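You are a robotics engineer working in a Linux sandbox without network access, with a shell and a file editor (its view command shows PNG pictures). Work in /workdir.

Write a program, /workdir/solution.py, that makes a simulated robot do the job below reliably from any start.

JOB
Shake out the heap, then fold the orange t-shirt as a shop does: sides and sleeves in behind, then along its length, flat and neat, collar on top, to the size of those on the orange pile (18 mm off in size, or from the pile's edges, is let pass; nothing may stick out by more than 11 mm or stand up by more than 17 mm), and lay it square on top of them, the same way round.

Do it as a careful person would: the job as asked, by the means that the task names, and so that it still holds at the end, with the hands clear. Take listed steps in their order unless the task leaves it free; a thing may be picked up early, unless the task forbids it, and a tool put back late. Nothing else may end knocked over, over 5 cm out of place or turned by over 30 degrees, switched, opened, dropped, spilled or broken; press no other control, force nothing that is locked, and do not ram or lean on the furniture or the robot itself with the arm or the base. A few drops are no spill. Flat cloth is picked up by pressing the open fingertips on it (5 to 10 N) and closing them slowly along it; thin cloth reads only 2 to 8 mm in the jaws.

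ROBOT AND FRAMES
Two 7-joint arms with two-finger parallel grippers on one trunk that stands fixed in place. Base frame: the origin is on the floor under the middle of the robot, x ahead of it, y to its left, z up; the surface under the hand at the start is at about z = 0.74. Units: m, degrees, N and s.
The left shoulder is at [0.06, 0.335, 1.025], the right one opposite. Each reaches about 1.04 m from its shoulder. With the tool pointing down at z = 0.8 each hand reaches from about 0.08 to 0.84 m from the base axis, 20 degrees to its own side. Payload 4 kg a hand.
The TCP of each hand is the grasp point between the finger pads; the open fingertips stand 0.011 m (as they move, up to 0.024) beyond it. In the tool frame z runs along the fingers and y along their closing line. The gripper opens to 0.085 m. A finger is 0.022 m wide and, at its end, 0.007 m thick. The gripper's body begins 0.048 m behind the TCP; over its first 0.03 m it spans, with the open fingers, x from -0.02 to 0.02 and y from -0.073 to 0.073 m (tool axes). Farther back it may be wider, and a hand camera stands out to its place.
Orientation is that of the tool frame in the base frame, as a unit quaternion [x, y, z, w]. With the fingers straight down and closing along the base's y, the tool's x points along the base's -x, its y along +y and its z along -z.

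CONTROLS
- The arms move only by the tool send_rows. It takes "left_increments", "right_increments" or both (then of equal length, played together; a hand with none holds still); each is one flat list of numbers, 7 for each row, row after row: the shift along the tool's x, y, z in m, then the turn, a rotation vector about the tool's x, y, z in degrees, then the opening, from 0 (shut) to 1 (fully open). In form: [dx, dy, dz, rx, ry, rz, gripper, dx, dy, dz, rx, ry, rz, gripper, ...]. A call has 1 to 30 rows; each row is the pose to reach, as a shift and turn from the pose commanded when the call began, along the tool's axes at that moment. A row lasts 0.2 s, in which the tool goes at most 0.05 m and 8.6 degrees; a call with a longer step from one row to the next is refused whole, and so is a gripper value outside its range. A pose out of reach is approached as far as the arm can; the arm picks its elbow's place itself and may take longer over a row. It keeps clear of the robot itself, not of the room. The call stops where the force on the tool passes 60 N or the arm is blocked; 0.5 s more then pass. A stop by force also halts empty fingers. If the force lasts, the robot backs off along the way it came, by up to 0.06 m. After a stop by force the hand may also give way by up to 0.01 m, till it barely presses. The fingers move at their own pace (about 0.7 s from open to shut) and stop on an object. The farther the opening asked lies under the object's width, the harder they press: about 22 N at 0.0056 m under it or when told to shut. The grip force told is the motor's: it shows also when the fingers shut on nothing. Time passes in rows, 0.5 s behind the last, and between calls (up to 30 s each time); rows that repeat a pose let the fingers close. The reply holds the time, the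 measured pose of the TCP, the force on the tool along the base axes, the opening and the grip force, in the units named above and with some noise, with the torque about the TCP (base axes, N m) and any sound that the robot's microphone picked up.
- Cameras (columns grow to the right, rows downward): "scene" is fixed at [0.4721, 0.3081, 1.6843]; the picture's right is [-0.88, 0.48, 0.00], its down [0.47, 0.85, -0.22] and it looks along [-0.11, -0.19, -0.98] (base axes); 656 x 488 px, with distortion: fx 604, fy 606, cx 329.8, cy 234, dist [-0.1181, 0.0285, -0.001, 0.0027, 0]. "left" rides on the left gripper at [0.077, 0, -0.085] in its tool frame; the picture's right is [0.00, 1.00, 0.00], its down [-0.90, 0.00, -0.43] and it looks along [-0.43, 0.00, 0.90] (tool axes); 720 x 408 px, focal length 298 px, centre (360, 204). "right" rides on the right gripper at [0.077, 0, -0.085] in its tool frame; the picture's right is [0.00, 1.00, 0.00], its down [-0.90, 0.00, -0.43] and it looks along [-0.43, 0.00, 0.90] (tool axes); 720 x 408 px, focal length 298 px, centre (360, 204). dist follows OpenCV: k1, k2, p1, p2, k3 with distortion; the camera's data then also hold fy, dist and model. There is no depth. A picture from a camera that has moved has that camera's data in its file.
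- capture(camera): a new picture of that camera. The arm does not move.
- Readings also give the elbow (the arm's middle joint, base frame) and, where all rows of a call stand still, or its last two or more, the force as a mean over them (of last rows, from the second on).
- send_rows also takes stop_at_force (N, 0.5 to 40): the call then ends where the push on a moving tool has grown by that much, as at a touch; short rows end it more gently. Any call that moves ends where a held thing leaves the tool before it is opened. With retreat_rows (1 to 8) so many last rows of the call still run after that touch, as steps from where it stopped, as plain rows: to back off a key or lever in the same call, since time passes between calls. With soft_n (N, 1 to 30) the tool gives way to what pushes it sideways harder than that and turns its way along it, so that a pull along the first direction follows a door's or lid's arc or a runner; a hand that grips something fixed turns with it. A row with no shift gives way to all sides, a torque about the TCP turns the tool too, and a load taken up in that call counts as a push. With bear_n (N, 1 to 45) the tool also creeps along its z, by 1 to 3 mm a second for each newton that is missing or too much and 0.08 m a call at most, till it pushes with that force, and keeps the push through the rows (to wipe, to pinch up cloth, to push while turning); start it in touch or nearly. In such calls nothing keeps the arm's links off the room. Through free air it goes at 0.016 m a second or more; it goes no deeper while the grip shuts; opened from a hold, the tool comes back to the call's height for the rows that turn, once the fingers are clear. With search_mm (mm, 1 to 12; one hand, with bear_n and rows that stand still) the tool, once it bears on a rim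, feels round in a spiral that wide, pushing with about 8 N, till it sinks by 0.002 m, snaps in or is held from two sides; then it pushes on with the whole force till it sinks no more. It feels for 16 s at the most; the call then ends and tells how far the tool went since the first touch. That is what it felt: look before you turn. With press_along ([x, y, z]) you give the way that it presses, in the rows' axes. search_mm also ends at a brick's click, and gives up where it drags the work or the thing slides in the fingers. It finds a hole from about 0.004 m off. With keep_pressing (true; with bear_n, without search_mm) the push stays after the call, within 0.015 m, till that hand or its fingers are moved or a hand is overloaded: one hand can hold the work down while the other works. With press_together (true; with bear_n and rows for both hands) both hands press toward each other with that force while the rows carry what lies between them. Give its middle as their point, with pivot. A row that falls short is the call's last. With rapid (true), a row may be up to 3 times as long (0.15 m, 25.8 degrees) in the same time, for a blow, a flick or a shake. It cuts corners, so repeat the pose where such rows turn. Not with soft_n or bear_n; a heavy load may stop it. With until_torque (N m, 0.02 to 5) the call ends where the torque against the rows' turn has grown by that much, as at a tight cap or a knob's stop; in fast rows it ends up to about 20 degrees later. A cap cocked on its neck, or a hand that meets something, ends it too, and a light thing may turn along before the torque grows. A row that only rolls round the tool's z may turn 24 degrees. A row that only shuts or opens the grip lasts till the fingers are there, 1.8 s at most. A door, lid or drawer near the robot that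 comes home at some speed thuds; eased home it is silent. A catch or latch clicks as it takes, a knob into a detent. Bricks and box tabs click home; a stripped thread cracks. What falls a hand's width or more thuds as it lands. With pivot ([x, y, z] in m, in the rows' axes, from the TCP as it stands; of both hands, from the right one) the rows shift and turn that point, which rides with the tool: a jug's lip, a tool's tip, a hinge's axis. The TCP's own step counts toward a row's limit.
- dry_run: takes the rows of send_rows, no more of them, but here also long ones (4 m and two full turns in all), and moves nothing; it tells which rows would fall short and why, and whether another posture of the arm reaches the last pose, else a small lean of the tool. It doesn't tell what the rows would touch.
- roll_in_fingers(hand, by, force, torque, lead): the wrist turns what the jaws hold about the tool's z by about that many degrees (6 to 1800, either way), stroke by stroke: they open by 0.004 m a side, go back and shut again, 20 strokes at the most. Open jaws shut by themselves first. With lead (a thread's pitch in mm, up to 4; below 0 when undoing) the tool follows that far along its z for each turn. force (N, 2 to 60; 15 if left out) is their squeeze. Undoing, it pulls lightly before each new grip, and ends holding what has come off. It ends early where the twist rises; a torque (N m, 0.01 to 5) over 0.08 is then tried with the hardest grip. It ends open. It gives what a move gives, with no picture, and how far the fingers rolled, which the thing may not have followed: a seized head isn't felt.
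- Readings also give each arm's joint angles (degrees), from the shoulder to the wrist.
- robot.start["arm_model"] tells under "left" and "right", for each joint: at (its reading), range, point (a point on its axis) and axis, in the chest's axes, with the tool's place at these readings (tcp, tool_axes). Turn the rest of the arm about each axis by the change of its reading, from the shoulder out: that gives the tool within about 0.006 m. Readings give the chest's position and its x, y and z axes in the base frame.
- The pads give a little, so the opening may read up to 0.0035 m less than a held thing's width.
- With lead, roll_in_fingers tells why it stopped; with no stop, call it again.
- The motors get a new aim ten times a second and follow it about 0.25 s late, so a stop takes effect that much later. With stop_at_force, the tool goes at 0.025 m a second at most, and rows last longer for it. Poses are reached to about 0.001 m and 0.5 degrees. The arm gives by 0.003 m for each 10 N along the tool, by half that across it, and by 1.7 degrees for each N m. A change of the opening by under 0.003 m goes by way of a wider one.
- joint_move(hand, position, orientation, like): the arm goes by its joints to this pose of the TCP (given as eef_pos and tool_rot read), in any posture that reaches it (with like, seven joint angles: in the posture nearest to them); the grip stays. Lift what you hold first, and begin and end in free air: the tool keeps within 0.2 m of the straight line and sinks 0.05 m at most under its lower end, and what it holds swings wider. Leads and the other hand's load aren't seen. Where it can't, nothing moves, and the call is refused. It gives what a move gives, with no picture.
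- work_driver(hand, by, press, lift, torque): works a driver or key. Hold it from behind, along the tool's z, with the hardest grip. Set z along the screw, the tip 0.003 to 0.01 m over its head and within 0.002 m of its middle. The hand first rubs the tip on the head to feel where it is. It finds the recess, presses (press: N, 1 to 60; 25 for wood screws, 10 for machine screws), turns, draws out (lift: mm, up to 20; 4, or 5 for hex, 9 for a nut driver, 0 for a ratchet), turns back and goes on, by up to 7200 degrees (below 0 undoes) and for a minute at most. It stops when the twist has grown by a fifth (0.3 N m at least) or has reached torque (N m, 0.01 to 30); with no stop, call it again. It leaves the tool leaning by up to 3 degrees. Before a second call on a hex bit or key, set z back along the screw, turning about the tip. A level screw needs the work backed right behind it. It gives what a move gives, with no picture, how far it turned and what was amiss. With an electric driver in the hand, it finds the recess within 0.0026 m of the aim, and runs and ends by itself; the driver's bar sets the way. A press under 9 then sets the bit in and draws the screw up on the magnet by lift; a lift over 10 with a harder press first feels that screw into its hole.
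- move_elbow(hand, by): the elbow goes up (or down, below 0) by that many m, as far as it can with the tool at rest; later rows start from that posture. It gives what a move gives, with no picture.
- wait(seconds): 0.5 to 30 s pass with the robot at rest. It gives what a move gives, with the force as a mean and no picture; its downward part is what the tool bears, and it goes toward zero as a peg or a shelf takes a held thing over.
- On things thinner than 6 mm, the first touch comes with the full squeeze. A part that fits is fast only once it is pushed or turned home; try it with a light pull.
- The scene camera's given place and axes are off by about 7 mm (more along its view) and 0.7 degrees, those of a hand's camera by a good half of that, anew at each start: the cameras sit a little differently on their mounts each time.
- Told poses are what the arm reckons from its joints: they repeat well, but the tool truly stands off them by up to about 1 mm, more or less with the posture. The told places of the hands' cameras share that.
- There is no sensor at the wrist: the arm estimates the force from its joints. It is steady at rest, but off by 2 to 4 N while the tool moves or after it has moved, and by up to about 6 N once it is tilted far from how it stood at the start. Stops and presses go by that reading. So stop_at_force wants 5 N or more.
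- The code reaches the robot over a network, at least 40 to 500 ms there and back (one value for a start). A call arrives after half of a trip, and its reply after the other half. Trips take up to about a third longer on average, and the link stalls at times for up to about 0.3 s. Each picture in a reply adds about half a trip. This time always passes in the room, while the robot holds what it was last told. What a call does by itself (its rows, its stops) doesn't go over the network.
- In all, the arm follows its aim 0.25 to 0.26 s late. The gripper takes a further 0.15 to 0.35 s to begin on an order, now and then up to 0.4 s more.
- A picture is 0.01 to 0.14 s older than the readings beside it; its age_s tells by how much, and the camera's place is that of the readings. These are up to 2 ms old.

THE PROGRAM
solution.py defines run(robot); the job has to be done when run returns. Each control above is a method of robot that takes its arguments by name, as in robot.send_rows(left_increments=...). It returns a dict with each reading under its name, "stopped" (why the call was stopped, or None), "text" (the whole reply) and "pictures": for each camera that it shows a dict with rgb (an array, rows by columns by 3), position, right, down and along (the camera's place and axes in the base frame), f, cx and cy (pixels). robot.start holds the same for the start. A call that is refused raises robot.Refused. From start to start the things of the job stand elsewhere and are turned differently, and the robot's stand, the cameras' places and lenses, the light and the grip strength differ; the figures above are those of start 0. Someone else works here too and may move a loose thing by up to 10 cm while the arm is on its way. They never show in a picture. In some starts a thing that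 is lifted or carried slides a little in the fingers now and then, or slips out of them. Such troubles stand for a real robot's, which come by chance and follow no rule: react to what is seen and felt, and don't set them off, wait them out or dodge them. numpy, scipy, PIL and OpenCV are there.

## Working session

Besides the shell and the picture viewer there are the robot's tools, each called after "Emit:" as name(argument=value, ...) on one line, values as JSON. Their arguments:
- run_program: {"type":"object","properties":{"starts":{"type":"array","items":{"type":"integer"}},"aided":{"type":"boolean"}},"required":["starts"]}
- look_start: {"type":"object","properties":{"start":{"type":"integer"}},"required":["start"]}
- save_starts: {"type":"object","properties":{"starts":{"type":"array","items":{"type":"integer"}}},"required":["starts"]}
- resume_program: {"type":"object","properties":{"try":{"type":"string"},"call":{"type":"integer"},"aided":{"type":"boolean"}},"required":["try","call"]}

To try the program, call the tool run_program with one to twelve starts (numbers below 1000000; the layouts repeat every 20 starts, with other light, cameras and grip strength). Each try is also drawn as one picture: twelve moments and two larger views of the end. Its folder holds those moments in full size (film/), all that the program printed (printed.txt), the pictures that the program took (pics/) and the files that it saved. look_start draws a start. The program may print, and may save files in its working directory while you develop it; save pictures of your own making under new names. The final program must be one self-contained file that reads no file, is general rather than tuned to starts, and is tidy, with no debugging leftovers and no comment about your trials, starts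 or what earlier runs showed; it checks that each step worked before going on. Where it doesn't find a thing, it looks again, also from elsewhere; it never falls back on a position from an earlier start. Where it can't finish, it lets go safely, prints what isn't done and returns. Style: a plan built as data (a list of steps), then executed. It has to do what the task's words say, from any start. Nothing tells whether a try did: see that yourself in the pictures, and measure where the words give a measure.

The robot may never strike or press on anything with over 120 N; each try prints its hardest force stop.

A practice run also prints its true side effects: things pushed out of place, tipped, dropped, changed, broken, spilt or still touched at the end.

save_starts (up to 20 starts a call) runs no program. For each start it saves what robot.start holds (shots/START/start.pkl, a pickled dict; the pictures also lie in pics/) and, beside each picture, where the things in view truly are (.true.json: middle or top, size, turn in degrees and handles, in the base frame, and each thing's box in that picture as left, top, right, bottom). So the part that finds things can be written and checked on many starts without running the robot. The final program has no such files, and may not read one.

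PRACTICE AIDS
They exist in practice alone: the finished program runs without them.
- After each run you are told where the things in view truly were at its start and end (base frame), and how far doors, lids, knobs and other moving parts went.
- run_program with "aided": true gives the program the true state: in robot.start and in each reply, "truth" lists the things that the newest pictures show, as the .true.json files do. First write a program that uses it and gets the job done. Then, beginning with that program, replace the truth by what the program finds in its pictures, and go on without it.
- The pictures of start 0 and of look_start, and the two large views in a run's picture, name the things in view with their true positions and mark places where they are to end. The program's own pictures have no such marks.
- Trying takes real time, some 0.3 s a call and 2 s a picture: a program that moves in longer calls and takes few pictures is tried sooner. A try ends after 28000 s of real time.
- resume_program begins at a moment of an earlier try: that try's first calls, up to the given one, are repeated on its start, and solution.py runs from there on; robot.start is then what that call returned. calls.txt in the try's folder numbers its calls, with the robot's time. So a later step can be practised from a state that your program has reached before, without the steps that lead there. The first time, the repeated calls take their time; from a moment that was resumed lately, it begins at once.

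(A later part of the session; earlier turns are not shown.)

```bash
cd /workdir/dev; cat core/a_arms.py core/b_eye.py
```

```text
"""Shake out a heaped t-shirt, fold it as a shop does and lay it square on the pile."""
from contextlib import suppress
from dataclasses import dataclass, replace
from functools import cached_property

import cv2
import numpy as np
from scipy import ndimage
from scipy.optimize import least_squares
from scipy.spatial.transform import Rotation
from scipy.stats import theilslopes

HANDS = ("left", "right")
SHOULDER = {"left": np.array([0.06, 0.335, 1.025]), "right": np.array([0.06, -0.335, 1.025])}
UPPER_ARM, FOREARM, WRIST_TO_TIP = 0.421, 0.314, 0.332
NEAREST = 0.28
TCP_TO_TIP = 0.022
TIP_TO_CAMERA = np.array([0.077, 0.0, -0.107])
HALF_JAW = 0.0425
GIVE_PER_NEWTON = 0.0003
TABLE = 0.74
UP = np.array([0.0, 0.0, 1.0])
UPRIGHT = Rotation.identity()


class Trouble(Exception):
    """A step did not work."""


def vec(*values):
    return np.array(values, float)


def unit(v):
    return np.asarray(v, float) / (np.linalg.norm(v) + 1e-12)


def left_of(v):
    return vec(-v[1], v[0])


def heading(degrees):
    return vec(np.cos(np.radians(degrees)), np.sin(np.radians(degrees)))


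def bearing(v):
    return np.degrees(np.arctan2(v[1], v[0]))


def above(xy, height):
    return vec(xy[0], xy[1], TABLE + height)


def flat(xy):
    return vec(xy[0], xy[1], 0.0)


def pointing(way, degrees):
    """The lean that swings the fingertips from straight down toward `way`."""
    return Rotation.from_rotvec(np.radians(degrees) * np.cross(unit(flat(way)), UP))


# ---------------------------------------------------------------- the arms

@dataclass
class Pose:
    """The shut fingertips' place; the tool's turn about the vertical, its lean and its opening."""
    tip: np.ndarray
    yaw: float
    lean: Rotation
    grip: float

    @property
    def rot(self):
        return self.lean * Rotation.from_euler("z", self.yaw, degrees=True) * Rotation.from_quat([0, 1, 0, 0])

    @property
    def tcp(self):
        return self.tip - TCP_TO_TIP * self.rot.apply(UP)

    def toward(self, other, part):
        lean = self.lean * Rotation.from_rotvec(part * (self.lean.inv() * other.lean).as_rotvec())
        return Pose(self.tip + part * (other.tip - self.tip), self.yaw + part * (other.yaw - self.yaw),
                    lean, self.grip + part * (other.grip - self.grip))


def highest_elbow(wrist):
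    """Where the elbow is at its highest; both it and the wrist are reckoned from the shoulder."""
    reach, out = np.linalg.norm(wrist), unit(wrist)
    along = (UPPER_ARM ** 2 - FOREARM ** 2 + reach ** 2) / (2 * reach)
    return along * out + np.sqrt(max(0.0, UPPER_ARM ** 2 - along ** 2)) * unit(UP - out * out[2])


def stretch(hand, tip, axis):
    """How far the wrist is from the shoulder, and how far it is bent with the elbow up."""
    wrist = tip - WRIST_TO_TIP * axis - SHOULDER[hand]
    return np.linalg.norm(wrist), np.degrees(np.arccos(np.clip(unit(wrist - highest_elbow(wrist)) @ axis, -1, 1)))


def least_lean(hand, tip, start=UPRIGHT, way=None, farthest=0.7):
    """The least further lean, outward or toward `way`, with which the arm reaches `tip` at ease."""
    out = (tip - SHOULDER[hand])[:2]
    way = out if way is None else way * np.sign(way @ out)
    sense = -1 if stretch(hand, tip, start.apply(-UP))[0] < NEAREST else 1
    for degrees in range(0, 75 * sense, sense):
        lean = pointing(way, degrees) * start
        reach, bend = stretch(hand, tip, lean.apply(-UP))
        if NEAREST <= reach <= farthest and bend <= 105:
            return lean
    raise Trouble(f"the {hand} hand cannot reach {np.round(tip, 2)}")


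def level_lean(hand, tip, yaw, wish):
    """The lean that keeps both fingertips at the same height, as near as may be to `wish` (a way times degrees)."""
    return least_lean(hand, tip, pointing(heading(yaw), heading(yaw) @ wish), way=heading(yaw), farthest=0.685)


def nearest_yaw(closing, near):
    """The yaw nearest to `near` at which the jaws close along `closing`."""
    return (bearing(closing) - near) % 180 + near - 90


class Arms:
    """Moves the hands through legs. A leg gives, for each hand, the fields of Pose that change."""

    def __init__(self, robot):
        self.robot = robot
        self.reply = robot.start
        self.pose = {}
        self.pushed_in = dict.fromkeys(HANDS, 0.0)
        for hand in HANDS:
            width = self.width(hand)
            self.measure(hand, -90.0, min(1.0, width / (2 * HALF_JAW)) if width > 0.015 else 0.0)

    def measure(self, hand, near_yaw, grip):
        rot = Rotation.from_quat(self.reply[hand + "_tool_rot"])
        axis = rot.apply(UP)
        lean = pointing(axis[:2], np.degrees(np.arccos(np.clip(-axis[2], -1, 1))))
        yaw = (bearing((lean.inv() * rot).apply([-1, 0, 0])) - near_yaw + 180) % 360 + near_yaw - 180
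        self.pose[hand] = Pose(np.array(self.reply[hand + "_eef_pos"]) + TCP_TO_TIP * axis, yaw, lean, grip)

    def tip(self, hand):
        return self.pose[hand].tip.copy()

    def width(self, hand):
        return self.reply[hand + "_gripper_width"]

    def holds(self, hand):
        return self.pose[hand].grip == 0 and self.width(hand) > 0.0007

    def check_hold(self, hands):
        for hand in hands:
            if not self.holds(hand):
                raise Trouble(f"the {hand} hand has no cloth in it")

    def rows(self, legs, step, turn):
        """Cuts the legs into rows, each a Pose for every hand that moves."""
        now = {hand: self.pose[hand] for hand in HANDS if any(hand in leg for leg in legs)}
        rows = []
        for leg in legs:
            goal, count = {}, leg.get("rows", 1)
            for hand, pose in now.items():
                change = dict(leg.get(hand, {}))
                if "tip" in change and "lean" not in change:
                    change["lean"] = least_lean(hand, change["tip"])
                goal[hand] = replace(pose, **change)
                swing = np.degrees((pose.lean.inv() * goal[hand].lean).magnitude())
                angle = np.hypot(abs(goal[hand].yaw - pose.yaw), swing) + 0.3 * min(swing, abs(goal[hand].yaw - pose.yaw))
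                way = np.linalg.norm(goal[hand].tip - pose.tip) + TCP_TO_TIP * np.radians(swing)
                count = max(count, int(np.ceil(way / leg.get("step", step))), int(np.ceil(angle / turn)))
            rows += [{hand: now[hand].toward(goal[hand], k / count) for hand in now} for k in range(1, count + 1)]
            now = goal
        return rows

    def send(self, rows, **options):
        """One call of send_rows. Tells whether the hands came to its last row."""
        increments = {}
        for hand in rows[0]:
            rot = self.pose[hand].rot
            origin, back = self.pose[hand].tcp + self.pushed_in[hand] * rot.apply(UP), rot.inv()
            increments[hand + "_increments"] = [
                float(value) for row in rows for value in
                (*back.apply(row[hand].tcp - origin), *(back * row[hand].rot).as_rotvec(degrees=True), row[hand].grip)]
        self.reply = self.robot.send_rows(**increments, **options)
        arrived = not self.reply["stopped"]
        for hand, goal in rows[-1].items():
            self.measure(hand, (self.pose[hand].yaw + goal.yaw) / 2, goal.grip)
            self.pushed_in[hand] = GIVE_PER_NEWTON * options.get("bear_n", 0.0)
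            arrived = arrived and np.linalg.norm(self.tip(hand) - goal.tip) < 0.015
        return arrived

    def move(self, *legs, step=0.048, turn=8.2, **options):
        """Plays the legs. After a stop in mid-air with the cloth still in hand it goes on, twice at most."""
        rows, stops = self.rows(legs, step, turn), 0
        while rows:
            part, rows = rows[:30], rows[30:]
            held = [hand for hand in part[0] if self.holds(hand) and all(row[hand].grip == 0 for row in part)]
            arrived = self.send(part, **options)
            self.check_hold(held)
            if not arrived:
                stops += 1
                low = min(self.tip(hand)[2] for hand in part[0]) < TABLE + 0.15
                if stops > 2 or low or not held or not self.reply["stopped"]:
                    raise Trouble(f"a move fell short ({self.reply['stopped'] or 'out of reach'})")
                gaps = [sum(np.linalg.norm(row[hand].tip - self.tip(hand)) for hand in row) for row in part]
                rest = part[int(np.argmin(gaps)):] + rows
                rows = self.rows([{hand: vars(pose) for hand, pose in rest[0].items()}], step / 2, turn) + rest[1:]

    def ease(self, hands=HANDS):
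        """Turns back a wrist that has flipped over, and raises an elbow that has drifted out to the side."""
        for hand in hands:
            joints = np.array(self.reply[hand + "_joint angles"])
            if joints[5] < -30 and self.tip(hand)[2] > TABLE + 0.2:
                like = [*joints[:4], joints[4] % 360 - 180, -joints[5], joints[6] % 360 - 180]
                with suppress(self.robot.Refused):
                    self.reply = self.robot.joint_move(hand=hand, position=list(self.reply[hand + "_eef_pos"]),
                                                       orientation=list(self.reply[hand + "_tool_rot"]), like=list(map(float, like)))
            pose, elbow = self.pose[hand], self.reply[hand + "_elbow"] - SHOULDER[hand]
            top = highest_elbow(pose.tip - WRIST_TO_TIP * pose.rot.apply(UP) - SHOULDER[hand])
            if np.linalg.norm(top - elbow) > 0.06 and top[2] > elbow[2] + 0.003:
                with suppress(self.robot.Refused):
                    self.reply = self.robot.move_elbow(hand=hand, by=float(top[2] - elbow[2] + 0.01))

    def camera_at(self, hand, xy, height, yaw=-90.0, tipped=14):
        """The change that puts the hand's camera over `xy`, with the open fingers out of its way."""
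        lean = start = pointing(heading(yaw + 180), tipped)
        for _ in range(3):
            tip = above(xy, height) - Pose(None, yaw, lean, 1.0).rot.apply(TIP_TO_CAMERA)
            lean = least_lean(hand, tip, start)
        return dict(tip=tip, yaw=yaw, lean=lean, grip=1.0)


# ---------------------------------------------------------------- seeing

CELL = 0.002
GRID = np.stack(np.meshgrid(np.arange(0.08, 1.0, CELL), np.arange(-0.4, 0.78, CELL), indexing="ij"), -1)
OPEN_FINGER = np.array([(180, 230), (280, 230), (280, 310), (240, 408), (0, 408), (0, 300), (110, 290)])
MOUNT_SCATTER = np.array([0.004, 0.004, 0.006, 0.007, 0.007, 0.007])
SHEET_HEIGHT = 0.004


class Photo:
    """A hand camera's picture. Its tones are log red/green, green/blue and brightness against the bare table."""

    def __init__(self, picture):
        self.camera = picture
        light = np.log(cv2.GaussianBlur(picture["rgb"].astype(np.float32), (0, 0), 0.7) + 4)
        tone = np.dstack([light[..., 0] - light[..., 1], light[..., 1] - light[..., 2], light[..., 0]])
        near_fingers = np.zeros(tone.shape[:2], np.uint8)
        for finger in OPEN_FINGER, OPEN_FINGER * [-1, 1] + [tone.shape[1], 0]:
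            cv2.fillPoly(near_fingers, [finger.astype(np.int32)], 1)
        plain = tone[(near_fingers == 0) & (tone[..., 0] + tone[..., 1] < 0.6)]
        self.tone = tone - np.median(plain[plain[:, 2] >= np.median(plain[:, 2])], axis=0)
        fingers = (near_fingers > 0) & (self.tone[..., 2] < -0.8) & ~is_orange(self.tone)
        self.free = ~ndimage.binary_dilation(ndimage.binary_opening(fingers), iterations=5)

    @cached_property
    def weave(self):
        """The fine grain of the picture, at even contrast."""
        light = np.log(self.camera["rgb"].astype(np.float32).sum(axis=2) + 8)
        grain = cv2.GaussianBlur(light, (0, 0), 0.7) - cv2.GaussianBlur(light, (0, 0), 3)
        return grain / np.sqrt(cv2.GaussianBlur(grain ** 2, (0, 0), 3) + 1e-5)

    def pixels(self, points, mount):
        """The rows and columns of points of the base frame. `mount` is how far the camera sits shifted and turned."""
        camera = self.camera
        axes = np.array([camera["right"], camera["down"], camera["along"]])
        local = ((points - camera["position"]) @ axes.T - mount[:3]) @ Rotation.from_rotvec(mount[3:]).as_matrix()
        scale = camera["f"] / np.maximum(local[..., 2], 1e-3)
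        return camera["cy"] - 0.5 + scale * local[..., 1], camera["cx"] - 0.5 + scale * local[..., 0]


def is_orange(tone):
    return (tone[..., 0] > 0.24) & (tone[..., 1] > 0.25) & (tone[..., 2] > -1.7)


def widened(mask, by):
    return ndimage.distance_transform_edt(~mask) * CELL <= by if mask.any() else mask


def fit_line(points):
    """Slope and offset of the line that most of the points follow."""
    if len(points) < 8:
        raise Trouble("an edge of the shirt is not where it should be")
    return np.array(theilslopes(points[:, 1], points[:, 0], method="joint")[:2])


@dataclass
class Frame:
    """A place on the table, with a direction along it; across is to its left."""
    origin: np.ndarray
    along: np.ndarray

    @property
    def across(self):
        return left_of(self.along)

    def world(self, along, across):
        return self.origin + along * self.along + across * self.across

    def local(self, xy):
        return (xy - self.origin) @ np.array([self.along, self.across]).T


class TopView:
    """Hand camera pictures laid onto a level plane, as maps over GRID."""

    def __init__(self, height):
        self.points = np.dstack([GRID, np.full(GRID.shape[:2], TABLE + height)])
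        self.tone = np.zeros(self.points.shape, np.float32)
        self.seen = np.zeros(GRID.shape[:2], bool)

    def add(self, photo, mount):
        row, column = (np.clip(v, -9, 9999).astype(np.float32) for v in photo.pixels(self.points, mount))
        new = (cv2.remap(photo.free.astype(np.uint8), column, row, cv2.INTER_NEAREST) > 0) & ~self.seen
        self.tone[new] = cv2.remap(photo.tone, column, row, cv2.INTER_LINEAR, borderMode=cv2.BORDER_REPLICATE)[new]
        self.seen |= new

    def patches(self, within=True):
        """The separate pieces of orange cloth, the largest first."""
        orange = ndimage.binary_closing(ndimage.binary_opening(is_orange(self.tone) & within), iterations=2)
        labels, count = ndimage.label(ndimage.binary_fill_holes(orange))
        sizes = np.bincount(labels.ravel(), minlength=count + 1)[1:] * CELL ** 2
        return [Patch(self, labels == k + 1) for k in np.argsort(-sizes) if sizes[k] > 0.003]

    def border(self, axis, start, end, strip):
        """The first straight edge that crosses `strip` of the other axis, going from `start` toward `end`."""
        ticks, others = (GRID[:, 0, 0], GRID[0, :, 1])[::1 - 2 * axis]
        tone, seen = (np.swapaxes(a, 0, axis)[:, (others > strip[0]) & (others < strip[1])] for a in (self.tone, self.seen))
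        steps = np.abs(tone[4:] - tone[:-4]).sum(axis=2) * (seen[4:] & seen[:-4])
        strength, ticks = np.median(steps, axis=1), ticks[2:-2]
        found = ticks[(strength > 0.15) & ((ticks - start) * (ticks - end) < 0)]
        return found[np.argmin(abs(found - start))] + np.sign(end - start) * 2 * CELL if len(found) else end


class Patch:
    """One piece of cloth as seen from above."""

    def __init__(self, view, mask):
        self.view, self.mask = view, mask
        self.points = GRID[mask]
        self.area = len(self.points) * CELL ** 2
        contour = max(cv2.findContours(mask.astype(np.uint8), cv2.RETR_EXTERNAL, cv2.CHAIN_APPROX_NONE)[0], key=len)
        self.outline = GRID[contour[:, 0, 1], contour[:, 0, 0]]
        self.out_of_sight = GRID[ndimage.binary_dilation(mask, iterations=3) & ~view.seen]
        tone = view.tone[mask]
        self.lettering = self.points[(tone[:, 0] < 0.3) & (tone[:, 1] < 0.1) & (tone[:, 2] < -0.7)]

    def tip(self, way):
        return self.outline[np.argmax(self.outline @ way)]

    def ends(self):
        """The two points that lie farthest apart, the right one first."""
        way = max((heading(degrees) for degrees in range(0, 180, 3)), key=lambda v: np.ptp(self.outline @ v))
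        return self.tip(-way), self.tip(way)

    def outward(self, tip):
        return unit(tip - self.points[np.linalg.norm(self.points - tip, axis=1) < 0.05].mean(axis=0))

    def edge(self, frame, way, low, high):
        """The outermost points toward `way` (along, across in the frame), over a stretch of the other axis."""
        axis = int(abs(way[1]))
        local = frame.local(self.points)
        slices = (local[abs(local[:, 1 - axis] - at) < 1.5 * CELL] for at in np.arange(low, high, 2 * CELL))
        return np.array([part[np.argmax(part @ way)] for part in slices if len(part)]).reshape(-1, 2)

    def box(self, way):
        """The frame at the middle of the smallest box round it, along the side nearest to `way`, and its size."""
        angle = cv2.minAreaRect(self.outline.astype(np.float32) * 1000)[2]
        frame = Frame(vec(0, 0), max((heading(angle + 90 * k) for k in range(4)), key=lambda v: v @ way))
        local = frame.local(self.outline)
        return Frame(frame.world(*(local.min(axis=0) + local.max(axis=0)) / 2), frame.along), np.ptp(local, axis=0) + CELL

    def rectangle(self, way):
        """The frame at the middle of the rectangle that its edges follow, along `way`, and its size."""
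        frame, size = self.box(way)
        for _ in range(2):
            ends = [fit_line(self.edge(frame, vec(end, 0), -0.4 * size[1], 0.4 * size[1])[:, ::-1]) for end in (-1, 1)]
            sides = [fit_line(self.edge(frame, vec(0, side), -0.4 * size[0], 0.4 * size[0])) for side in (-1, 1)]
            slopes, offsets = np.transpose([ends, sides], (2, 0, 1))
            frame = Frame(frame.world(*offsets.mean(axis=1)), unit(frame.along + (slopes[1].sum() - slopes[0, 0]) / 3 * frame.across))
            size = np.diff(offsets)[:, 0] + CELL
        return frame, size

    def sticks_out(self, frame, size):
        return (abs(frame.local(self.outline)) - size / 2).max()

    def hem(self, way):
        """The frame at the middle of a straight hem at the end toward `way`, along the shirt, and the hem's width."""
        corners = [self.tip(way + side * left_of(way)) for side in (1, -1)]
        frame = Frame(np.mean(corners, axis=0), left_of(unit(corners[0] - corners[1])))
        width = np.linalg.norm(corners[0] - corners[1])
        if not 0.30 < width < 0.39:
            return None
        end = self.edge(frame, vec(-1, 0), -0.45 * width, 0.45 * width)
        sides = np.vstack([self.edge(frame, vec(0, side), 0.02, 0.17) for side in (1, -1)])
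        if np.ptp(end[:, 0]) > 0.025 or np.abs(abs(sides[:, 1]) - width / 2).max() > 0.035:
            return None
        return frame, width


def fit_mount(photos, shirt):
    """How the camera sits on its mount: so that its pictures of the spread shirt's outline agree best."""
    rim = GRID[widened(shirt.mask, 0.012) & widened(~shirt.mask, 0.012)]
    points = np.column_stack([rim, np.full(len(rim), TABLE + SHEET_HEIGHT)])
    maps = [cv2.GaussianBlur(np.clip(photo.tone[..., :2].sum(axis=2), 0.25, 0.75), (0, 0), 2.0) for photo in photos]
    weights = np.array([ndimage.map_coordinates(1.0 * ndimage.binary_erosion(photo.free, iterations=10),
                                                photo.pixels(points, np.zeros(6)), order=0) for photo in photos])

    def misfit(scaled):
        mount = (scaled - 1) * MOUNT_SCATTER
        seen = np.array([ndimage.map_coordinates(image, photo.pixels(points, mount), order=1, mode="nearest")
                         for photo, image in zip(photos, maps)])
        mean = (seen * weights).sum(axis=0) / np.maximum(weights.sum(axis=0), 1)
        return np.concatenate([((seen - mean) * weights).ravel(), 0.08 * (scaled - 1)])

    return (least_squares(misfit, np.ones(6), loss="soft_l1", f_scale=0.1, diff_step=0.01).x - 1) * MOUNT_SCATTER


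def relief(photos, mount, patch, base):
    """The heights over `base` at which two pictures of a patch's weave agree, clear of its rim."""
    window = ndimage.find_objects(patch.mask.astype(int))[0]
    inner = ~widened(~patch.mask, 0.008)[window]
    heights = np.arange(-0.006, 0.065, 0.001)
    aside = flat(left_of(unit(np.subtract(photos[0].camera["position"], photos[1].camera["position"]))))

    def misfit(height, slip):
        points = np.dstack([GRID[window], np.full(inner.shape, TABLE + base + height)])
        first, second = (ndimage.map_coordinates(photo.weave, photo.pixels(points + half * slip * aside, mount), order=1)
                         for photo, half in zip(photos, (-0.5, 0.5)))
        return ndimage.gaussian_filter(np.minimum((first - second) ** 2, 2.5), 0.0045 / CELL)

    trials = (np.array([misfit(height, slip) for height in heights]) for slip in np.linspace(-0.003, 0.003, 9))
    misfits = min(trials, key=lambda trial: trial.min(axis=0)[inner].mean())
    return ndimage.median_filter(heights[misfits.argmin(axis=0)], 5)[inner & (misfits.min(axis=0) < 0.45)]
```

```bash
cd /workdir/dev; cat core/c_1cloth.py; cat core/dbg.py; cat x11.py x12.py
```

```text
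# ---------------------------------------------------------------- handling cloth

FINGER_WIDTH = 0.022
NIP_OPENING = 0.45
NIP_HALF = NIP_OPENING * HALF_JAW
YAW_RANGE = {"left": (-290, -40), "right": (-250, 0)}


@dataclass
class Bite:
    """A place on the cloth's edge and the way out there; how much to take; how far the jaws may be turned off it."""
    edge: np.ndarray
    outward: np.ndarray
    depth: float = 0.028
    play: float = 15.0
    lean: tuple = (0.0, 0.0)
    yaw: float = None


def touching(hand, spot, yaw, play, wish=(0.0, 0.0)):
    """The easiest pose within `play` of `yaw` in which both fingertips touch a level surface at `spot`."""
    choices = {}
    for turn in np.linspace(-play, play, 13):
        try:
            lean = level_lean(hand, spot, yaw + turn, wish)
        except Trouble:
            continue
        angle, axis = lean.magnitude(), lean.apply(-UP)
        if angle < 1.0 and YAW_RANGE[hand][0] <= yaw + turn <= YAW_RANGE[hand][1]:
            corner = min(1.0, 4 * angle) * FINGER_WIDTH / 2 * (np.cos(angle) * unit(flat(axis)) + np.sin(angle) * UP)
            choices[np.linalg.norm(np.degrees(angle) * unit(axis[:2]) - wish) + abs(turn) * (0.25 + 25 / play)] = Pose(spot + corner, yaw + turn, lean, NIP_OPENING)
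    if not choices:
        raise Trouble(f"the {hand} hand cannot touch the table at {np.round(spot[:2], 2)}")
    return choices[min(choices)]


def stand_off(hand, pose):
    """A pose over this one, drawn back if the hand leans: there the other arm is passed low."""
    tip = pose.tip + 0.06 * UP - 0.12 * flat(pose.lean.apply(-UP))
    return replace(pose, tip=tip, lean=least_lean(hand, tip, pose.lean))


class Hands(Arms):
    """Takes up, shakes and lets go of cloth."""

    def __init__(self, robot):
        super().__init__(robot)
        self.outer_finger = {}

    def holding(self):
        return [hand for hand in HANDS if self.holds(hand)]

    def span(self):
        return np.linalg.norm(self.tip("left") - self.tip("right"))

    def aim(self, hand, bite, tilt):
        """The pose of the open jaws on the table at a bite, and the way to the outer finger."""
        near = bite.yaw or np.clip(bearing(bite.edge - SHOULDER[hand][:2]) - 180, -200, -100)
        yaw = nearest_yaw(bite.outward, near)
        pose = touching(hand, above(bite.edge + (NIP_HALF - bite.depth) * bite.outward, 0), yaw, bite.play, bite.lean)
        outward = heading(bearing(bite.outward) + pose.yaw - yaw)
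        return replace(pose, lean=pointing(-outward, tilt) * pose.lean), outward

    def come_down(self, poses, short):
        """Comes from above to `short` before the poses, along the fingers."""
        self.ease(poses)
        poses = {hand: replace(pose, tip=pose.tip - short * pose.lean.apply(-UP)) for hand, pose in poses.items()}
        self.move({hand: vars(stand_off(hand, pose)) for hand, pose in poses.items()},
                  *({hand: vars(replace(pose, tip=pose.tip + up * UP)) for hand, pose in poses.items()} for up in (0.04, 0)))

    def nip(self, bites, force=7.0, tilt=0.0, start=0.012):
        """Presses the open fingertips on the cloth. The inner finger stays put while the outer one sweeps the edge to it."""
        poses, outward = {}, {}
        for hand, bite in bites.items():
            poses[hand], outward[hand] = self.aim(hand, bite, tilt)
            self.outer_finger[hand] = np.sign(poses[hand].rot.apply([0, 1, 0])[:2] @ outward[hand])
        self.come_down(poses, start)
        shut = {hand: dict(tip=self.tip(hand) - NIP_HALF * flat(outward[hand]), lean=self.pose[hand].lean, grip=0.0)
                for hand in bites}
        self.send(self.rows([{"rows": 4}, {"rows": 4, **shut}, {"rows": 2}], 0.04, 8), bear_n=force)
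        self.check_hold(bites)

    def shifted(self, hand, by):
        tip = self.tip(hand) + by
        return dict(tip=tip, lean=least_lean(hand, tip, self.pose[hand].lean, farthest=0.71))

    def shake(self, by=0.06, times=2):
        hands = self.holding()
        self.move(*({hand: self.shifted(hand, -drop * UP) for hand in hands} for drop in (by, 0) * times),
                  step=0.14, rapid=True)

    def release(self, hands, sweep=0.012):
        """Opens with the inner finger at rest, so that the outer one strokes the edge flat, and lifts."""
        outward = {hand: unit(flat(self.pose[hand].rot.apply([0, self.outer_finger[hand], 0]))) for hand in hands}
        away = {hand: (NIP_HALF + sweep) * outward[hand] for hand in hands}
        self.move({"rows": 4, **{hand: {**self.shifted(hand, NIP_HALF * outward[hand]), "grip": NIP_OPENING} for hand in hands}},
                  {"rows": 2, **{hand: self.shifted(hand, away[hand] + 0.003 * UP) for hand in hands}},
                  {hand: self.shifted(hand, away[hand] + 0.09 * UP) for hand in hands})

    def turn_over(self, ends, leans, rise=0.5, rows=12):
        """Carries the held edge over to `ends` as a page is turned. The hands turn so that the edge does not twist."""
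        starts, goals = {hand: self.pose[hand] for hand in ends}, {}
        for hand, start in starts.items():
            skew = start.yaw - nearest_yaw(ends[hand] - start.tip, start.yaw)
            goal = replace(start, yaw=start.yaw - 2 * skew, lean=least_lean(hand, ends[hand], leans[hand]))
            goals[hand] = replace(goal, tip=ends[hand] + FINGER_WIDTH / 2 * abs(goal.rot.apply([1, 0, 0])[2]) * UP)

        def leg(part):
            changes = {}
            for hand, start in starts.items():
                pose, way = start.toward(goals[hand], part), goals[hand].tip - start.tip
                tip = start.tip + way * (1 - np.cos(np.pi * part)) / 2 + rise * np.linalg.norm(way) * np.sin(np.pi * part) * UP
                changes[hand] = dict(tip=tip, yaw=pose.yaw, lean=least_lean(hand, tip, pose.lean))
            return changes

        self.move(*(leg(k / rows) for k in range(1, rows + 1)))

    def slide(self, poses, shifts, force=6.0):
        """Presses the fingertips on the cloth and slides it over the table, to each of `shifts` in turn."""
        self.come_down({hand: replace(pose, grip=0.3) for hand, pose in poses.items()}, 0.012)
        self.send(self.rows([{"rows": 10, **{hand: {} for hand in poses}}], 0.015, 8), bear_n=force)
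        self.move(*({hand: self.shifted(hand, flat(by[hand]) - self.pushed_in[hand] * UP) for hand in poses} for by in shifts),
                  step=0.02)
        self.move({hand: self.shifted(hand, 0.08 * UP) for hand in poses})

    def slip_off(self, way):
        """Opens, the lower fingers keeping their height, and nudges the freed edge toward `way` so that it falls flat."""
        hands = self.holding()
        clear = {hand: NIP_HALF * abs(self.pose[hand].rot.apply([0, 1, 0])[2]) * UP for hand in hands}
        self.move({"rows": 4, **{hand: {**self.shifted(hand, clear[hand]), "grip": NIP_OPENING} for hand in hands}},
                  {"rows": 3, **{hand: self.shifted(hand, clear[hand] + 0.03 * flat(way) + 0.008 * UP) for hand in hands}},
                  {hand: self.shifted(hand, 0.04 * flat(way) + 0.09 * UP) for hand in hands})

    def pull_taut(self, most):
        """Parts the hands until the cloth between them pulls, and gives the span with a little slack."""
        apart = unit(self.tip("left") - self.tip("right")) * max(0.0, most - self.span()) / 2
        self.send(self.rows([{"left": dict(tip=self.tip("left") + apart), "right": dict(tip=self.tip("right") - apart)}], 0.006, 8),
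                  stop_at_force=6)
        self.check_hold(HANDS)
        return self.span() - 0.012


class Pair:
    """Poses of two hands that hold the ends of one edge of the cloth and keep it from twisting."""

    def __init__(self, hands, span):
        self.span = span
        turn = bearing(hands.tip("left") - hands.tip("right")) - 90
        self.yaw = {hand: hands.pose[hand].yaw - turn for hand in HANDS}

    def at(self, frame, along, height, lean=UPRIGHT, level=False):
        leg = {}
        for hand, side in zip(HANDS, (1, -1)):
            yaw = np.clip(self.yaw[hand] + bearing(frame.along), *YAW_RANGE[hand])
            tip = above(frame.world(along, side * self.span / 2), height)
            pose = touching(hand, tip, yaw, 24) if level else Pose(tip, yaw, least_lean(hand, tip, lean), 0.0)
            leg[hand] = {**vars(pose), "grip": 0.0}
        return leg


# ---------------------------------------------------------------- development hooks
import os, pickle, time, traceback
T0 = time.time()
def say(*a):
    with open("log.txt", "a") as f: print(*a, file=f)
class Spy:
    def __init__(s, robot): s.r = robot; s.start = robot.start; s.Refused = robot.Refused; s.n = 0; s.last = robot.start; s.truth = robot.start.get("truth"); s.calls = 0
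    def __getattr__(s, name):
        def call(**kw):
            import sys
            rep = getattr(s.r, name)(**kw); s.calls += 1
            names = [f.name for f in traceback.extract_stack()[:-1] if f.name not in ("call", "send", "move", "<module>", "run", "picture", "photo", "find", "_run_code", "_run_module_as_main", "main", "<listcomp>", "<lambda>", "_run")]
            if name == "capture":
                s.n += 1; s.truth = rep.get("truth")
                if "Mock" not in type(s.r).__name__:
                    pickle.dump({"pic": rep["pictures"][kw["camera"]], "truth": s.truth, "state": {k: v for k, v in s.last.items() if k not in ("pictures", "truth")}}, open(f"cap_{s.n:03d}_{kw['camera']}_{(names or [0])[-1]}.pkl", "wb"))
                t = next((t for t in s.truth or [] if t["name"] == "orange t-shirt"), None)
                say(f"#{s.calls} cap {s.n} {kw['camera']} {'/'.join(names[-3:])}", f"open {t['lies_open']} top {t['top_z']}" if t and "lies_open" in t else "")
            else:
                s.last = rep
                say(f"#{s.calls} r{time.time()-T0:.0f} t{rep['t']:.0f} {'/'.join(names[-3:])} " + " ".join(f"{h[0].upper()}{np.round(rep[h+'_eef_pos'],3).tolist()} w{rep[h+'_gripper_width']*1000:.1f} F{np.linalg.norm(rep[h+'_force']):.0f}" + (f" J{np.round(rep[h+'_joint angles'][4:]).astype(int).tolist()}" if rep[h+'_joint angles'][5] < 0 or abs(rep[h+'_joint angles'][6]) > 160 or name == "joint_move" else "") + (f" E{np.round(rep[h+'_elbow'],2).tolist()}" if name == "move_elbow" or rep[h+'_elbow'][1] < -0.35 else "") for h in HANDS if h + "_increments" in kw or kw.get("hand") == h), ("STOP " + rep["stopped"][:110]) if rep["stopped"] else "", *[l[:200] for l in rep["text"].split("\n") if "out of reach" in l])
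            return rep
        return call
def run(robot):
    try: main(Spy(robot))
    except Exception as e:
        say(traceback.format_exc()); print("EXC", repr(e)[:100])
def state(j): say("STATE", dict(lane=j.lane.origin.round(4).tolist(), lw=round(float(j.lane_width), 3), pile=j.pile.origin.round(4).tolist(), pa=j.pile.along.round(4).tolist(), ps=j.pile_size.round(4).tolist(), mount=j.mount.round(5).tolist()))
def restore(robot, d):
    j = Job(robot); j.lane = Frame(vec(*d["lane"]), AHEAD); j.lane_width = d["lw"]; j.pile = Frame(vec(*d["pile"]), vec(*d["pa"])); j.pile_size = vec(*d["ps"]); j.mount = vec(*d["mount"]); j.mount_known = True
    return j
S15 = dict(lane=[0.218, 0.336], lw=0.56, pile=[0.3996, -0.0767], pa=[0.9864, 0.1644], ps=[0.2331, 0.2111], mount=[-0.0045, 0.002, 0.0024, -0.001, -0.0016, -0.0042])
def stereo(j, xy, h=0.36):
    for d in (-1, 1): j.photo(vec(*xy) + d * vec(0.035, 0.035) + vec(0, 0.04), h, -90)
def peek(j, tag=""):
    j.robot.capture(camera="scene"); t = next((t for t in j.robot.truth or [] if t["name"] == "orange t-shirt"), None)
    if t:
        c = np.array(t["own_corners"]); n = np.array(t["neck"]); m = c[:2].mean(0); across = unit(c[0] - c[1]) * np.sign(c[0, 1] - c[1, 1]); down = unit(n - m); nor = unit(np.cross(down, across))
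        s = c[2:][np.argsort(-c[2:, 1])]
        say("PEEK", tag, "neck", n.tolist(), "tips(out of plane +x/up, across)", [(int(1000 * (p - m) @ nor), int(1000 * (p - n) @ across)) for p in s], "z", s[:, 2].tolist())
def metrics(j, name):
    s = j.shirt; mm = lambda v: np.round(np.asarray(v) * 1000).astype(int).tolist(); out = {}
    try:
        if name in ("lay_flat", "fold_right", "slide_over", "fold_left_sleeve", "fold_left_hem"):
            f = j.spine(1, -1) if name in ("lay_flat", "fold_left_hem") else j.spine(1)
            out = dict(o=mm(f.origin), b=round(float(bearing(-f.along)), 1), L=mm(j.length(f)), let=len(s.lettering))
            for side in (1, -1): out[side] = [mm(side * np.median(s.edge(f, vec(0, side), a, a + 0.02)[:, 1])) for a in (0.02, 0.12, 0.24, 0.33, 0.42)] + [mm(side * f.local(s.tip(side * f.across))[1])]
            out["hem"] = [mm(np.median(s.edge(f, vec(-1, 0), c - 0.01, c + 0.01)[:, 0])) for c in (-0.085, 0, 0.085)]
        elif name in ("fold_length", "slide_behind", "lay_on_pile"):
            if name == "lay_on_pile": s = j.find_folded(PILE_TOP + PACKET_RIM)
            f, size = s.rectangle(AHEAD); ref = j.pile if name == "lay_on_pile" else j.place_behind_pile()
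            out = dict(size=mm(size), box=mm(s.box(AHEAD)[1]), out=mm(s.sticks_out(f, size)), off=mm(ref.local(f.origin)), turn=round(float(bearing(f.along) - bearing(ref.along)), 1), let=mm(f.local(s.lettering.mean(0))), pile=mm(j.pile_size))
    except Exception as e: out["exc"] = repr(e)[:60]
    say("M", name, out)
_su = Job.stands_up
def stands_up(j, patch, base):
    v = _su(j, patch, base); say("M stands_up", round(float(v) * 1000)); return v
Job.stands_up = stands_up
def chain(j, first, last=99):
    for name, do, check in PLAN[first:last]:
        do(j); metrics(j, do.__name__)
        try: ok = bool(check(j))
        except Trouble as e: ok = repr(e)
        say("CHECK", check.__name__, ok)
        if do is Job.fold_length and not j.has_size(): j.stands_up(j.shirt, 0)
        if do is Job.lay_on_pile and ok is not True: j.stands_up(j.find_folded(PILE_TOP + PACKET_RIM), PILE_TOP)
def main(robot):
    j = restore(robot, S15); j.look(); metrics(j, "lay_flat"); chain(j, 2)
def main(robot):
    j = restore(robot, S15); j.look(vec(0.54, 0.25)); chain(j, 4)
```

```bash
cd /workdir/dev; cat core/c_2job.py
```

```text
# ---------------------------------------------------------------- the job

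AHEAD = vec(1, 0)
PILE_TOP = 0.04
PACKET_RIM = 0.012
GAP_TO_PILE = 0.045
PARK = {"left": dict(tip=above((0.45, 0.52), 0.3), yaw=-180.0, grip=NIP_OPENING),
        "right": dict(tip=above((0.47, -0.26), 0.25), yaw=-130.0, grip=NIP_OPENING)}


class Job:
    """The steps and their checks. A frame of the shirt starts at the hem and runs toward the collar."""

    def __init__(self, robot):
        self.robot = robot
        self.hands = Hands(robot)
        self.mount = np.zeros(6)
        self.mount_known = False
        self.pile = self.pile_size = None
        self.lane = self.lane_width = None
        self.shirt = None

    # ---- looking

    def photo(self, xy, height, yaw):
        self.hands.ease()
        self.hands.move({"left": self.hands.camera_at("left", xy, height, yaw), "right": PARK["right"]})
        return Photo(self.robot.capture(camera="left")["pictures"]["left"])

    def find(self, choose, plane, viewpoints):
        """Looks from one viewpoint after the other until `choose` finds a patch that has been seen all round."""
        view, patch = TopView(plane), None
        for viewpoint in viewpoints:
            view.add(self.photo(*viewpoint), self.mount)
            patch = choose(view)
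            if patch and len(patch.out_of_sight) < 12:
                break
        if patch is None:
            raise Trouble("the cloth is not in sight")
        return patch

    def find_folded(self, plane):
        """The folded shirt that lies uppermost at the pile's place."""
        guess = self.pile.origin if self.pile else vec(0.44, -0.05)

        def folded(view):
            for patch in view.patches(GRID[..., 1] < 0.25):
                frame, size = patch.box(AHEAD)
                near = np.linalg.norm(frame.origin - guess) < (0.15 if self.pile else 0.25)
                if near and len(patch.lettering) > 100 and patch.area > 0.82 * size.prod() and 0.17 < min(size) and max(size) < 0.3:
                    return patch

        offsets = (0, 0.06), (0.12, 0.06), (-0.08, -0.04), (0.05, 0.15)
        return self.find(folded, plane, [(guess + offset, 0.44, -180) for offset in offsets])

    def find_pile(self):
        patch = self.find_folded(PILE_TOP - 0.004)
        self.pile, self.pile_size = patch.box(patch.points.mean(axis=0) - patch.lettering.mean(axis=0))

    def find_shirt(self, near, plane, viewpoints):
        off_pile = np.any(abs(self.pile.local(GRID)) > self.pile_size / 2 + 0.018, axis=-1)

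        def nearest(view):
            return max(view.patches(off_pile), default=None, key=lambda patch: np.sum(np.linalg.norm(patch.points - near, axis=1) < 0.25))

        self.shirt = self.find(nearest, plane, viewpoints)
        return self.shirt

    def look(self, near=None):
        """The shirt as it lies now."""
        near = self.lane.world(0.3, 0) if near is None else near
        offsets = (0, 0.06), (0, -0.1), (0.12, 0.16), (0.0, -0.22), (0.2, -0.35)
        return self.find_shirt(near, SHEET_HEIGHT, [(near + offset, 0.56, -90) for offset in offsets])

    def look_closely(self, near):
        """The folded shirt as it lies now."""
        return self.find_shirt(near, PACKET_RIM, [(near + offset, 0.42, -180) for offset in ((0, 0), (-0.08, 0.06), (0.03, -0.08))])

    def stands_up(self, patch, base):
        """How far the highest part of a folded shirt is over the rest of it."""
        middle = patch.points.mean(axis=0)
        photos = [self.photo(middle + offset, base + 0.4, -180) for offset in ((-0.01, 0.09), (0.04, 0.01))]
        heights = relief(photos, self.mount, patch, base)
        return np.percentile(heights, 99.7) - np.median(heights)

    def survey(self):
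        """Finds the pile, and the free lane of table between it and whatever stands on the left."""
        view = TopView(0)
        view.add(self.photo((0.51, 0.5), 0.56, -90), self.mount)
        near = view.border(0, 0.40, 0.2, (0.28, 0.58))
        left = view.border(1, 0.47, 0.68, (near + 0.03, near + 0.25))
        self.find_pile()
        beside = GRID[np.all(abs(self.pile.local(GRID)) < self.pile_size / 2 + 0.015, axis=-1)]
        right = max(beside[beside[:, 0] < max(near + 0.25, self.pile.origin[0]), 1])
        self.lane = Frame(vec(near, min((left + right) / 2, right + 0.28)), AHEAD)
        self.lane_width = 2 * (left - self.lane.origin[1])

    def calibrate(self):
        """Finds out, once, how the camera sits on the hand."""
        if not self.mount_known:
            viewpoints = (0.42, 0.05, 0.56, -90), (0.33, 0.0, 0.4, -180), (0.3, -0.05, 0.56, -270)
            photos = [self.photo(self.lane.world(along, across), height, yaw) for along, across, height, yaw in viewpoints]
            self.mount, self.mount_known = fit_mount(photos, self.shirt), True
            self.look()

    # ---- shaking out

    def tip_bite(self, tip):
        return Bite(tip, self.shirt.outward(tip), depth=0.034, play=90)

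    def draw_out(self):
        """Shakes the shirt out from the left hand and lays it down in a line, toward the left."""
        hands, lane = self.hands, self.lane
        hands.move({"left": dict(tip=hands.tip("left") + 0.1 * UP), **PARK},
                   {"left": dict(tip=above(lane.world(0.4, -0.14), 0.58), yaw=-180.0)})
        hands.shake(0.07)
        hands.move({"left": dict(tip=above(lane.world(0.44, -0.19), 0.49))},
                   {"left": dict(tip=above(lane.world(0.15, 0.2), 0.03))})
        hands.release(["left"])

    def lay_toward_robot(self):
        """Shakes the shirt out between both hands and lays it down with the held edge nearest."""
        hands, lane = self.hands, self.lane
        pair = Pair(hands, hands.span() - 0.005)
        hands.move({hand: dict(tip=hands.tip(hand) + 0.12 * UP) for hand in HANDS}, pair.at(lane, 0.36, 0.5))
        pair.span = min(hands.pull_taut(min(pair.span + 0.12, 0.58)), self.lane_width - 0.04)
        hands.move(pair.at(lane, 0.36, 0.5))
        hands.shake()
        hands.move(pair.at(lane, 0.53, 0.46), {"rows": 2}, pair.at(lane, 0.53, 0.42), pair.at(lane, 0.17, 0.06),
                   pair.at(lane, 0.08, 0.012))
        hands.release(HANDS)

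    def spread(self):
        """Hangs the shirt from its ends, then from what hung lowest, until it lands with a straight hem."""
        right, left = self.shirt.ends()
        for _ in range(3):
            self.hands.nip({"left": self.tip_bite(left), "right": self.tip_bite(right)})
            self.lay_toward_robot()
            shirt = self.look()
            if shirt.hem(AHEAD):
                return True
            left, right, lowest = (shirt.tip(way) for way in (vec(-0.5, 1), vec(-0.5, -1), AHEAD))
            if np.linalg.norm(lowest - left) < np.linalg.norm(lowest - right):
                left = lowest
            else:
                right = lowest
        return False

    def shake_out(self):
        """Ends with the shirt face down and its hem farthest. Each round swaps its left and right, which turns it over."""
        for _ in range(6):
            self.hands.nip({"left": self.tip_bite(self.shirt.ends()[0])})
            self.draw_out()
            right, left = self.look().ends()
            if np.linalg.norm(left - right) > 0.47 and self.spread() and self.is_spread():
                return self.calibrate()

    def corner_bite(self, frame, side, **how):
        """A bite across a side edge, at the end where the frame has its origin."""
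        across = np.median(self.shirt.edge(frame, vec(0, side), 0.008, 0.03)[:, 1])
        inside = across - side * 0.02
        along = np.median(self.shirt.edge(frame, vec(-1, 0), inside - 0.015, inside + 0.015)[:, 0])
        return Bite(frame.world(along + 0.014, across), side * frame.across, **how)

    def lay_flat(self):
        """Hangs the shirt by its hem in front of the table and draws it up over the edge, which spreads the sleeves."""
        hands, lane = self.hands, self.lane
        hem = self.shirt.hem(AHEAD)[0]
        hands.nip({hand: self.corner_bite(hem, side, play=10) for hand, side in zip(HANDS, (-1, 1))}, force=10, tilt=8)
        pair, back = Pair(hands, hands.span() + 0.005), pointing(-AHEAD, 15)
        hands.move({hand: dict(tip=hands.tip(hand) + vec(-0.08, 0, 0.1)) for hand in HANDS},
                   pair.at(lane, 0.2, 0.33), pair.at(lane, 0.1, 0.53), pair.at(lane, -0.04, 0.53), {"rows": 5})
        end = max(0.53, 0.76 - lane.origin[0])
        hands.move(pair.at(lane, -0.08, 0.46), pair.at(lane, -0.08, 0.22, back), pair.at(lane, 0.05, 0.18, back),
                   pair.at(lane, 0.16, 0.1), pair.at(lane, 0.27, 0.07),
                   pair.at(lane, end - 0.1, 0.04, level=True), pair.at(lane, end, 0.006, level=True))
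        hands.release(HANDS)
        self.look()

    # ---- folding

    @property
    def half_width(self):
        return self.pile_size[1] / 2 + 0.001

    def spine(self, *sides):
        """The shirt's frame: midway between both side edges, or half a folded shirt inside the one given."""
        shirt, inside = self.shirt, self.half_width if len(sides) == 1 else 0.0
        frame = Frame(vec(shirt.tip(AHEAD)[0], shirt.points[:, 1].mean()), -AHEAD)
        for _ in range(3):
            lines = [fit_line(shirt.edge(frame, vec(0, side), 0.05, 0.25)) - vec(0, side * inside) for side in sides]
            slope, offset = np.mean(lines, axis=0)
            frame = Frame(frame.world(0, offset), unit(frame.along + slope * frame.across))
            frame.origin = frame.world(np.median(shirt.edge(frame, vec(-1, 0), -0.08, 0.08)[:, 0]), 0)
        return frame

    def length(self, frame):
        return frame.local(self.shirt.outline)[:, 0].max()

    def sleeve_bite(self, frame, side):
        outward = unit(side * frame.across + 0.3 * frame.along)
        return Bite(self.shirt.tip(outward), outward, 0.03)

    def end_bites(self, frame, places, depth):
        """Bites at two places across the near end, where the frame has its origin, with the hands leaning apart."""
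        bites = {}
        for hand, at, lean in zip(HANDS, sorted(places, reverse=True), (-27, 15)):
            along = np.median(self.shirt.edge(frame, vec(-1, 0), at - 0.01, at + 0.01)[:, 0])
            bites[hand] = Bite(frame.world(along, at), -frame.along, depth, 25, (0, lean), -90)
        return bites

    def fold(self, crease, bites, misses, leans=None, rise=0.5):
        """Folds over the line across `crease`, along which the flap points. Each hand misses its mirror image by so much."""
        hands = self.hands
        hands.nip(bites, force=9, tilt=5)
        ends = {}
        for hand in bites:
            out, across = crease.local(hands.tip(hand)[:2])
            ends[hand] = above(crease.world(*vec(-out, across) + misses[hand]), 0.018)
        hands.turn_over(ends, leans or {hand: hands.pose[hand].lean for hand in bites}, rise)
        hands.slip_off(-crease.along)

    def fold_right(self):
        frame = self.spine(1, -1)
        out = frame.across
        bites = {"left": self.corner_bite(frame, 1, depth=0.02), "right": self.sleeve_bite(frame, 1)}
        leans = {"left": pointing(AHEAD + 1.2 * out, 35), "right": pointing(-out, 15)}
        self.fold(Frame(frame.world(0, self.half_width), out), bites, {"left": (0.0, 0), "right": (0.018, 0)}, leans)
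        self.look()

    def slide(self, frame, goals, spots, poses):
        """Slides the shirt so that its frame comes to each of `goals` in turn. The hands press at their `spots` in it."""
        shifts = [{hand: goal.world(*spots[hand]) - frame.world(*spots[hand]) for hand in HANDS} for goal in goals]
        self.hands.slide(poses, shifts)

    def place_beside_pile(self):
        beside = max(self.pile.world(*self.pile_size / 2 * (end, 1))[1] for end in (1, -1))
        return Frame(vec(max(0.78, self.lane.origin[0] + 0.53), beside + self.half_width + 0.04), -AHEAD)

    def slide_over(self):
        """Slides the shirt up to the pile, within the right hand's reach. It ends straight across, so the left sleeve trails out flat."""
        frame, goal = self.spine(1), self.place_beside_pile()
        halfway = Frame(vec(goal.origin[0], (goal.origin[1] + 2 * frame.origin[1]) / 3), goal.along)
        spots = {"left": (0.06, 0.08), "right": (0.39, 0.075)}
        poses = {"left": touching("left", above(frame.world(*spots["left"]), 0.004), -180, 10, (20, 0)),
                 "right": touching("right", above(frame.world(*spots["right"]), 0.004), -90, 10, (0, 30))}
        self.slide(frame, (halfway, goal), spots, poses)
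        self.look(goal.world(0.25, -0.05))

    def fold_left_sleeve(self):
        frame = self.spine(1)
        crease = Frame(frame.world(0.36, -self.half_width), -frame.across)
        self.fold(crease, {"left": self.sleeve_bite(frame, -1)}, {"left": (0.012, 0.008)})
        self.look(frame.world(0.25, 0))

    def fold_left_hem(self):
        """Folds in the hem corner that the sleeve has left lying, and draws the side seam straight by it."""
        frame = self.spine(1)
        if not self.is_strip():
            crease = Frame(frame.world(0, -self.half_width), -frame.across)
            self.fold(crease, {"left": self.corner_bite(frame, -1, depth=0.02)}, {"left": (0.0, -0.01)})
            self.look(frame.world(0.25, 0))

    def fold_length(self):
        """Folds the collar over to the hem, in a low roll that keeps the sleeves in their place."""
        frame = self.spine(1, -1)
        length = self.length(frame)
        top = Frame(frame.world(length, 0), -frame.along)
        neck = np.mean([top.local(self.shirt.tip(frame.along + side * frame.across / 4))[1] for side in (1, -1)])
        bites = self.end_bites(top, np.clip(neck, -0.012, 0.012) + vec(0.064, -0.064), 0.028)
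        self.fold(Frame(frame.world(length / 2, 0), frame.along), bites, {"left": (-0.004, -0.002), "right": (-0.004, 0.002)}, rise=0.33)
        self.look_closely(frame.world(length / 4, 0))

    # ---- onto the pile

    def place_behind_pile(self):
        return Frame(self.pile.world(self.pile_size[0] + GAP_TO_PILE, 0), self.pile.along)

    def slide_behind(self):
        """Slides the folded shirt round the pile's corner until it lies in line with the pile."""
        self.find_pile()
        frame, goal = self.shirt.rectangle(AHEAD)[0], self.place_behind_pile()
        along, across = goal.local(frame.origin)
        clear = Frame(goal.world(max(0.0, along / 2), across if along < 0 else across / 2), goal.along)
        spots = {"left": (-0.02, 0.065), "right": (-0.02, -0.075)}
        poses = {hand: touching(hand, above(frame.world(*spots[hand]), 0.016), way - 180, 10, 30 * heading(way))
                 for hand, way in (("left", -35), ("right", 30))}
        self.slide(frame, (clear, goal), spots, poses)
        self.look_closely(goal.origin)

    def lay_on_pile(self):
        """Takes the shirt by its fold and draws it up onto the pile, flat all the way."""
        hands = self.hands
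        self.find_pile()
        packet, size = self.shirt.rectangle(self.pile.along)
        hands.nip(self.end_bites(Frame(packet.world(-size[0] / 2, 0), packet.along), (0.075, -0.075), 0.03), force=9, tilt=8)
        starts = dict(hands.pose)
        turn = bearing(self.pile.along) - bearing(packet.along)

        def held(along, height):
            leg = {}
            for hand, start in starts.items():
                tip = above(self.pile.world(*packet.local(start.tip[:2]) + (along, 0)), height)
                leg[hand] = dict(tip=tip, yaw=start.yaw + turn, lean=least_lean(hand, tip, start.lean))
            return leg

        first = self.pile.local(packet.origin)[0]
        hands.move(held(first - 0.03, PILE_TOP + 0.05), held(first - 0.12, PILE_TOP + 0.08), held(0.06, PILE_TOP + 0.06),
                   held(0.0, PILE_TOP + 0.022), step=0.02)
        hands.slip_off(-self.pile.along)

    def let_go(self):
        """Lays down in the lane whatever hangs from a hand, and takes the open hands out of the way."""
        hands = self.hands
        held = [hand for hand in hands.holding() if hands.tip(hand)[2] > TABLE + 0.035][:1]
        free = [hand for hand in HANDS if hand not in held]
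        hands.move({"rows": 4, **{hand: dict(grip=NIP_OPENING) for hand in free}},
                   {hand: dict(tip=above(hands.tip(hand), max(0.12, hands.tip(hand)[2] - TABLE))) for hand in free})
        hands.ease()
        hands.move({hand: PARK[hand] for hand in free})
        for hand in held:
            hands.move({hand: dict(tip=above(hands.tip(hand), 0.45))}, {hand: dict(tip=above(self.lane.world(0.4, -0.1), 0.45))},
                       {hand: dict(tip=above(self.lane.world(0.2, -0.08), 0.03))})
            hands.release([hand])

    # ---- checks

    def is_spread(self):
        """Face down, with a straight hem farthest."""
        return bool(self.shirt.hem(AHEAD)) and len(self.shirt.lettering) < 80

    def is_long(self, frame):
        return abs(self.length(frame) / self.pile_size[0] - 2.1) < 0.13

    def sleeve_is_out(self, frame, side):
        body = np.median(self.shirt.edge(frame, vec(0, side), 0.05, 0.25)[:, 1])
        return side * (frame.local(self.shirt.tip(side * frame.across))[1] - body) > 0.055

    def crease_is_true(self, frame, side, start=0.02):
        crease = side * self.shirt.edge(frame, vec(0, side), start, self.length(frame) - 0.06)[:, 1]
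        return abs(crease - self.half_width).max() < 0.012

    def is_flat(self):
        frame = self.spine(1, -1)
        return self.is_spread() and self.is_long(frame) and self.sleeve_is_out(frame, 1) and self.sleeve_is_out(frame, -1)

    def is_half_folded(self):
        frame = self.spine(1)
        return self.is_long(frame) and self.crease_is_true(frame, 1) and self.sleeve_is_out(frame, -1)

    def is_beside_pile(self):
        return self.is_half_folded() and np.linalg.norm(self.spine(1).origin - self.place_beside_pile().origin) < 0.03

    def has_sleeves_in(self):
        frame = self.spine(1)
        return self.is_long(frame) and self.crease_is_true(frame, 1) and self.crease_is_true(frame, -1, 0.3)

    def is_strip(self):
        frame = self.spine(1, -1)
        return self.is_long(frame) and self.crease_is_true(frame, 1) and self.crease_is_true(frame, -1)

    def has_size(self):
        frame, size = self.shirt.rectangle(AHEAD)
        return len(self.shirt.lettering) > 100 and abs(size - self.pile_size).max() < 0.014 and self.shirt.sticks_out(frame, size) < 0.01

    def is_neat(self):
        return self.has_size() and self.stands_up(self.shirt, 0.0) < 0.016

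    def is_behind_pile(self):
        frame, goal = self.shirt.rectangle(AHEAD)[0], self.place_behind_pile()
        return self.has_size() and np.linalg.norm(frame.origin - goal.origin) < 0.025 and frame.along @ goal.along > np.cos(0.12)

    def is_on_pile(self):
        patch = self.find_folded(PILE_TOP + PACKET_RIM)
        return patch.sticks_out(self.pile, self.pile_size) < 0.014 and self.stands_up(patch, PILE_TOP) < 0.016


# ---------------------------------------------------------------- the plan

PLAN = [
    ("shake out the heap", Job.shake_out, Job.is_spread),
    ("lay the shirt flat, face down", Job.lay_flat, Job.is_flat),
    ("fold in the right side and sleeve", Job.fold_right, Job.is_half_folded),
    ("slide the shirt up to the pile", Job.slide_over, Job.is_beside_pile),
    ("fold in the left sleeve", Job.fold_left_sleeve, Job.has_sleeves_in),
    ("fold in the left side", Job.fold_left_hem, Job.is_strip),
    ("fold the shirt along its length", Job.fold_length, Job.is_neat),
    ("slide it in line with the pile", Job.slide_behind, Job.is_behind_pile),
    ("lay it on the pile", Job.lay_on_pile, Job.is_on_pile),
]
```

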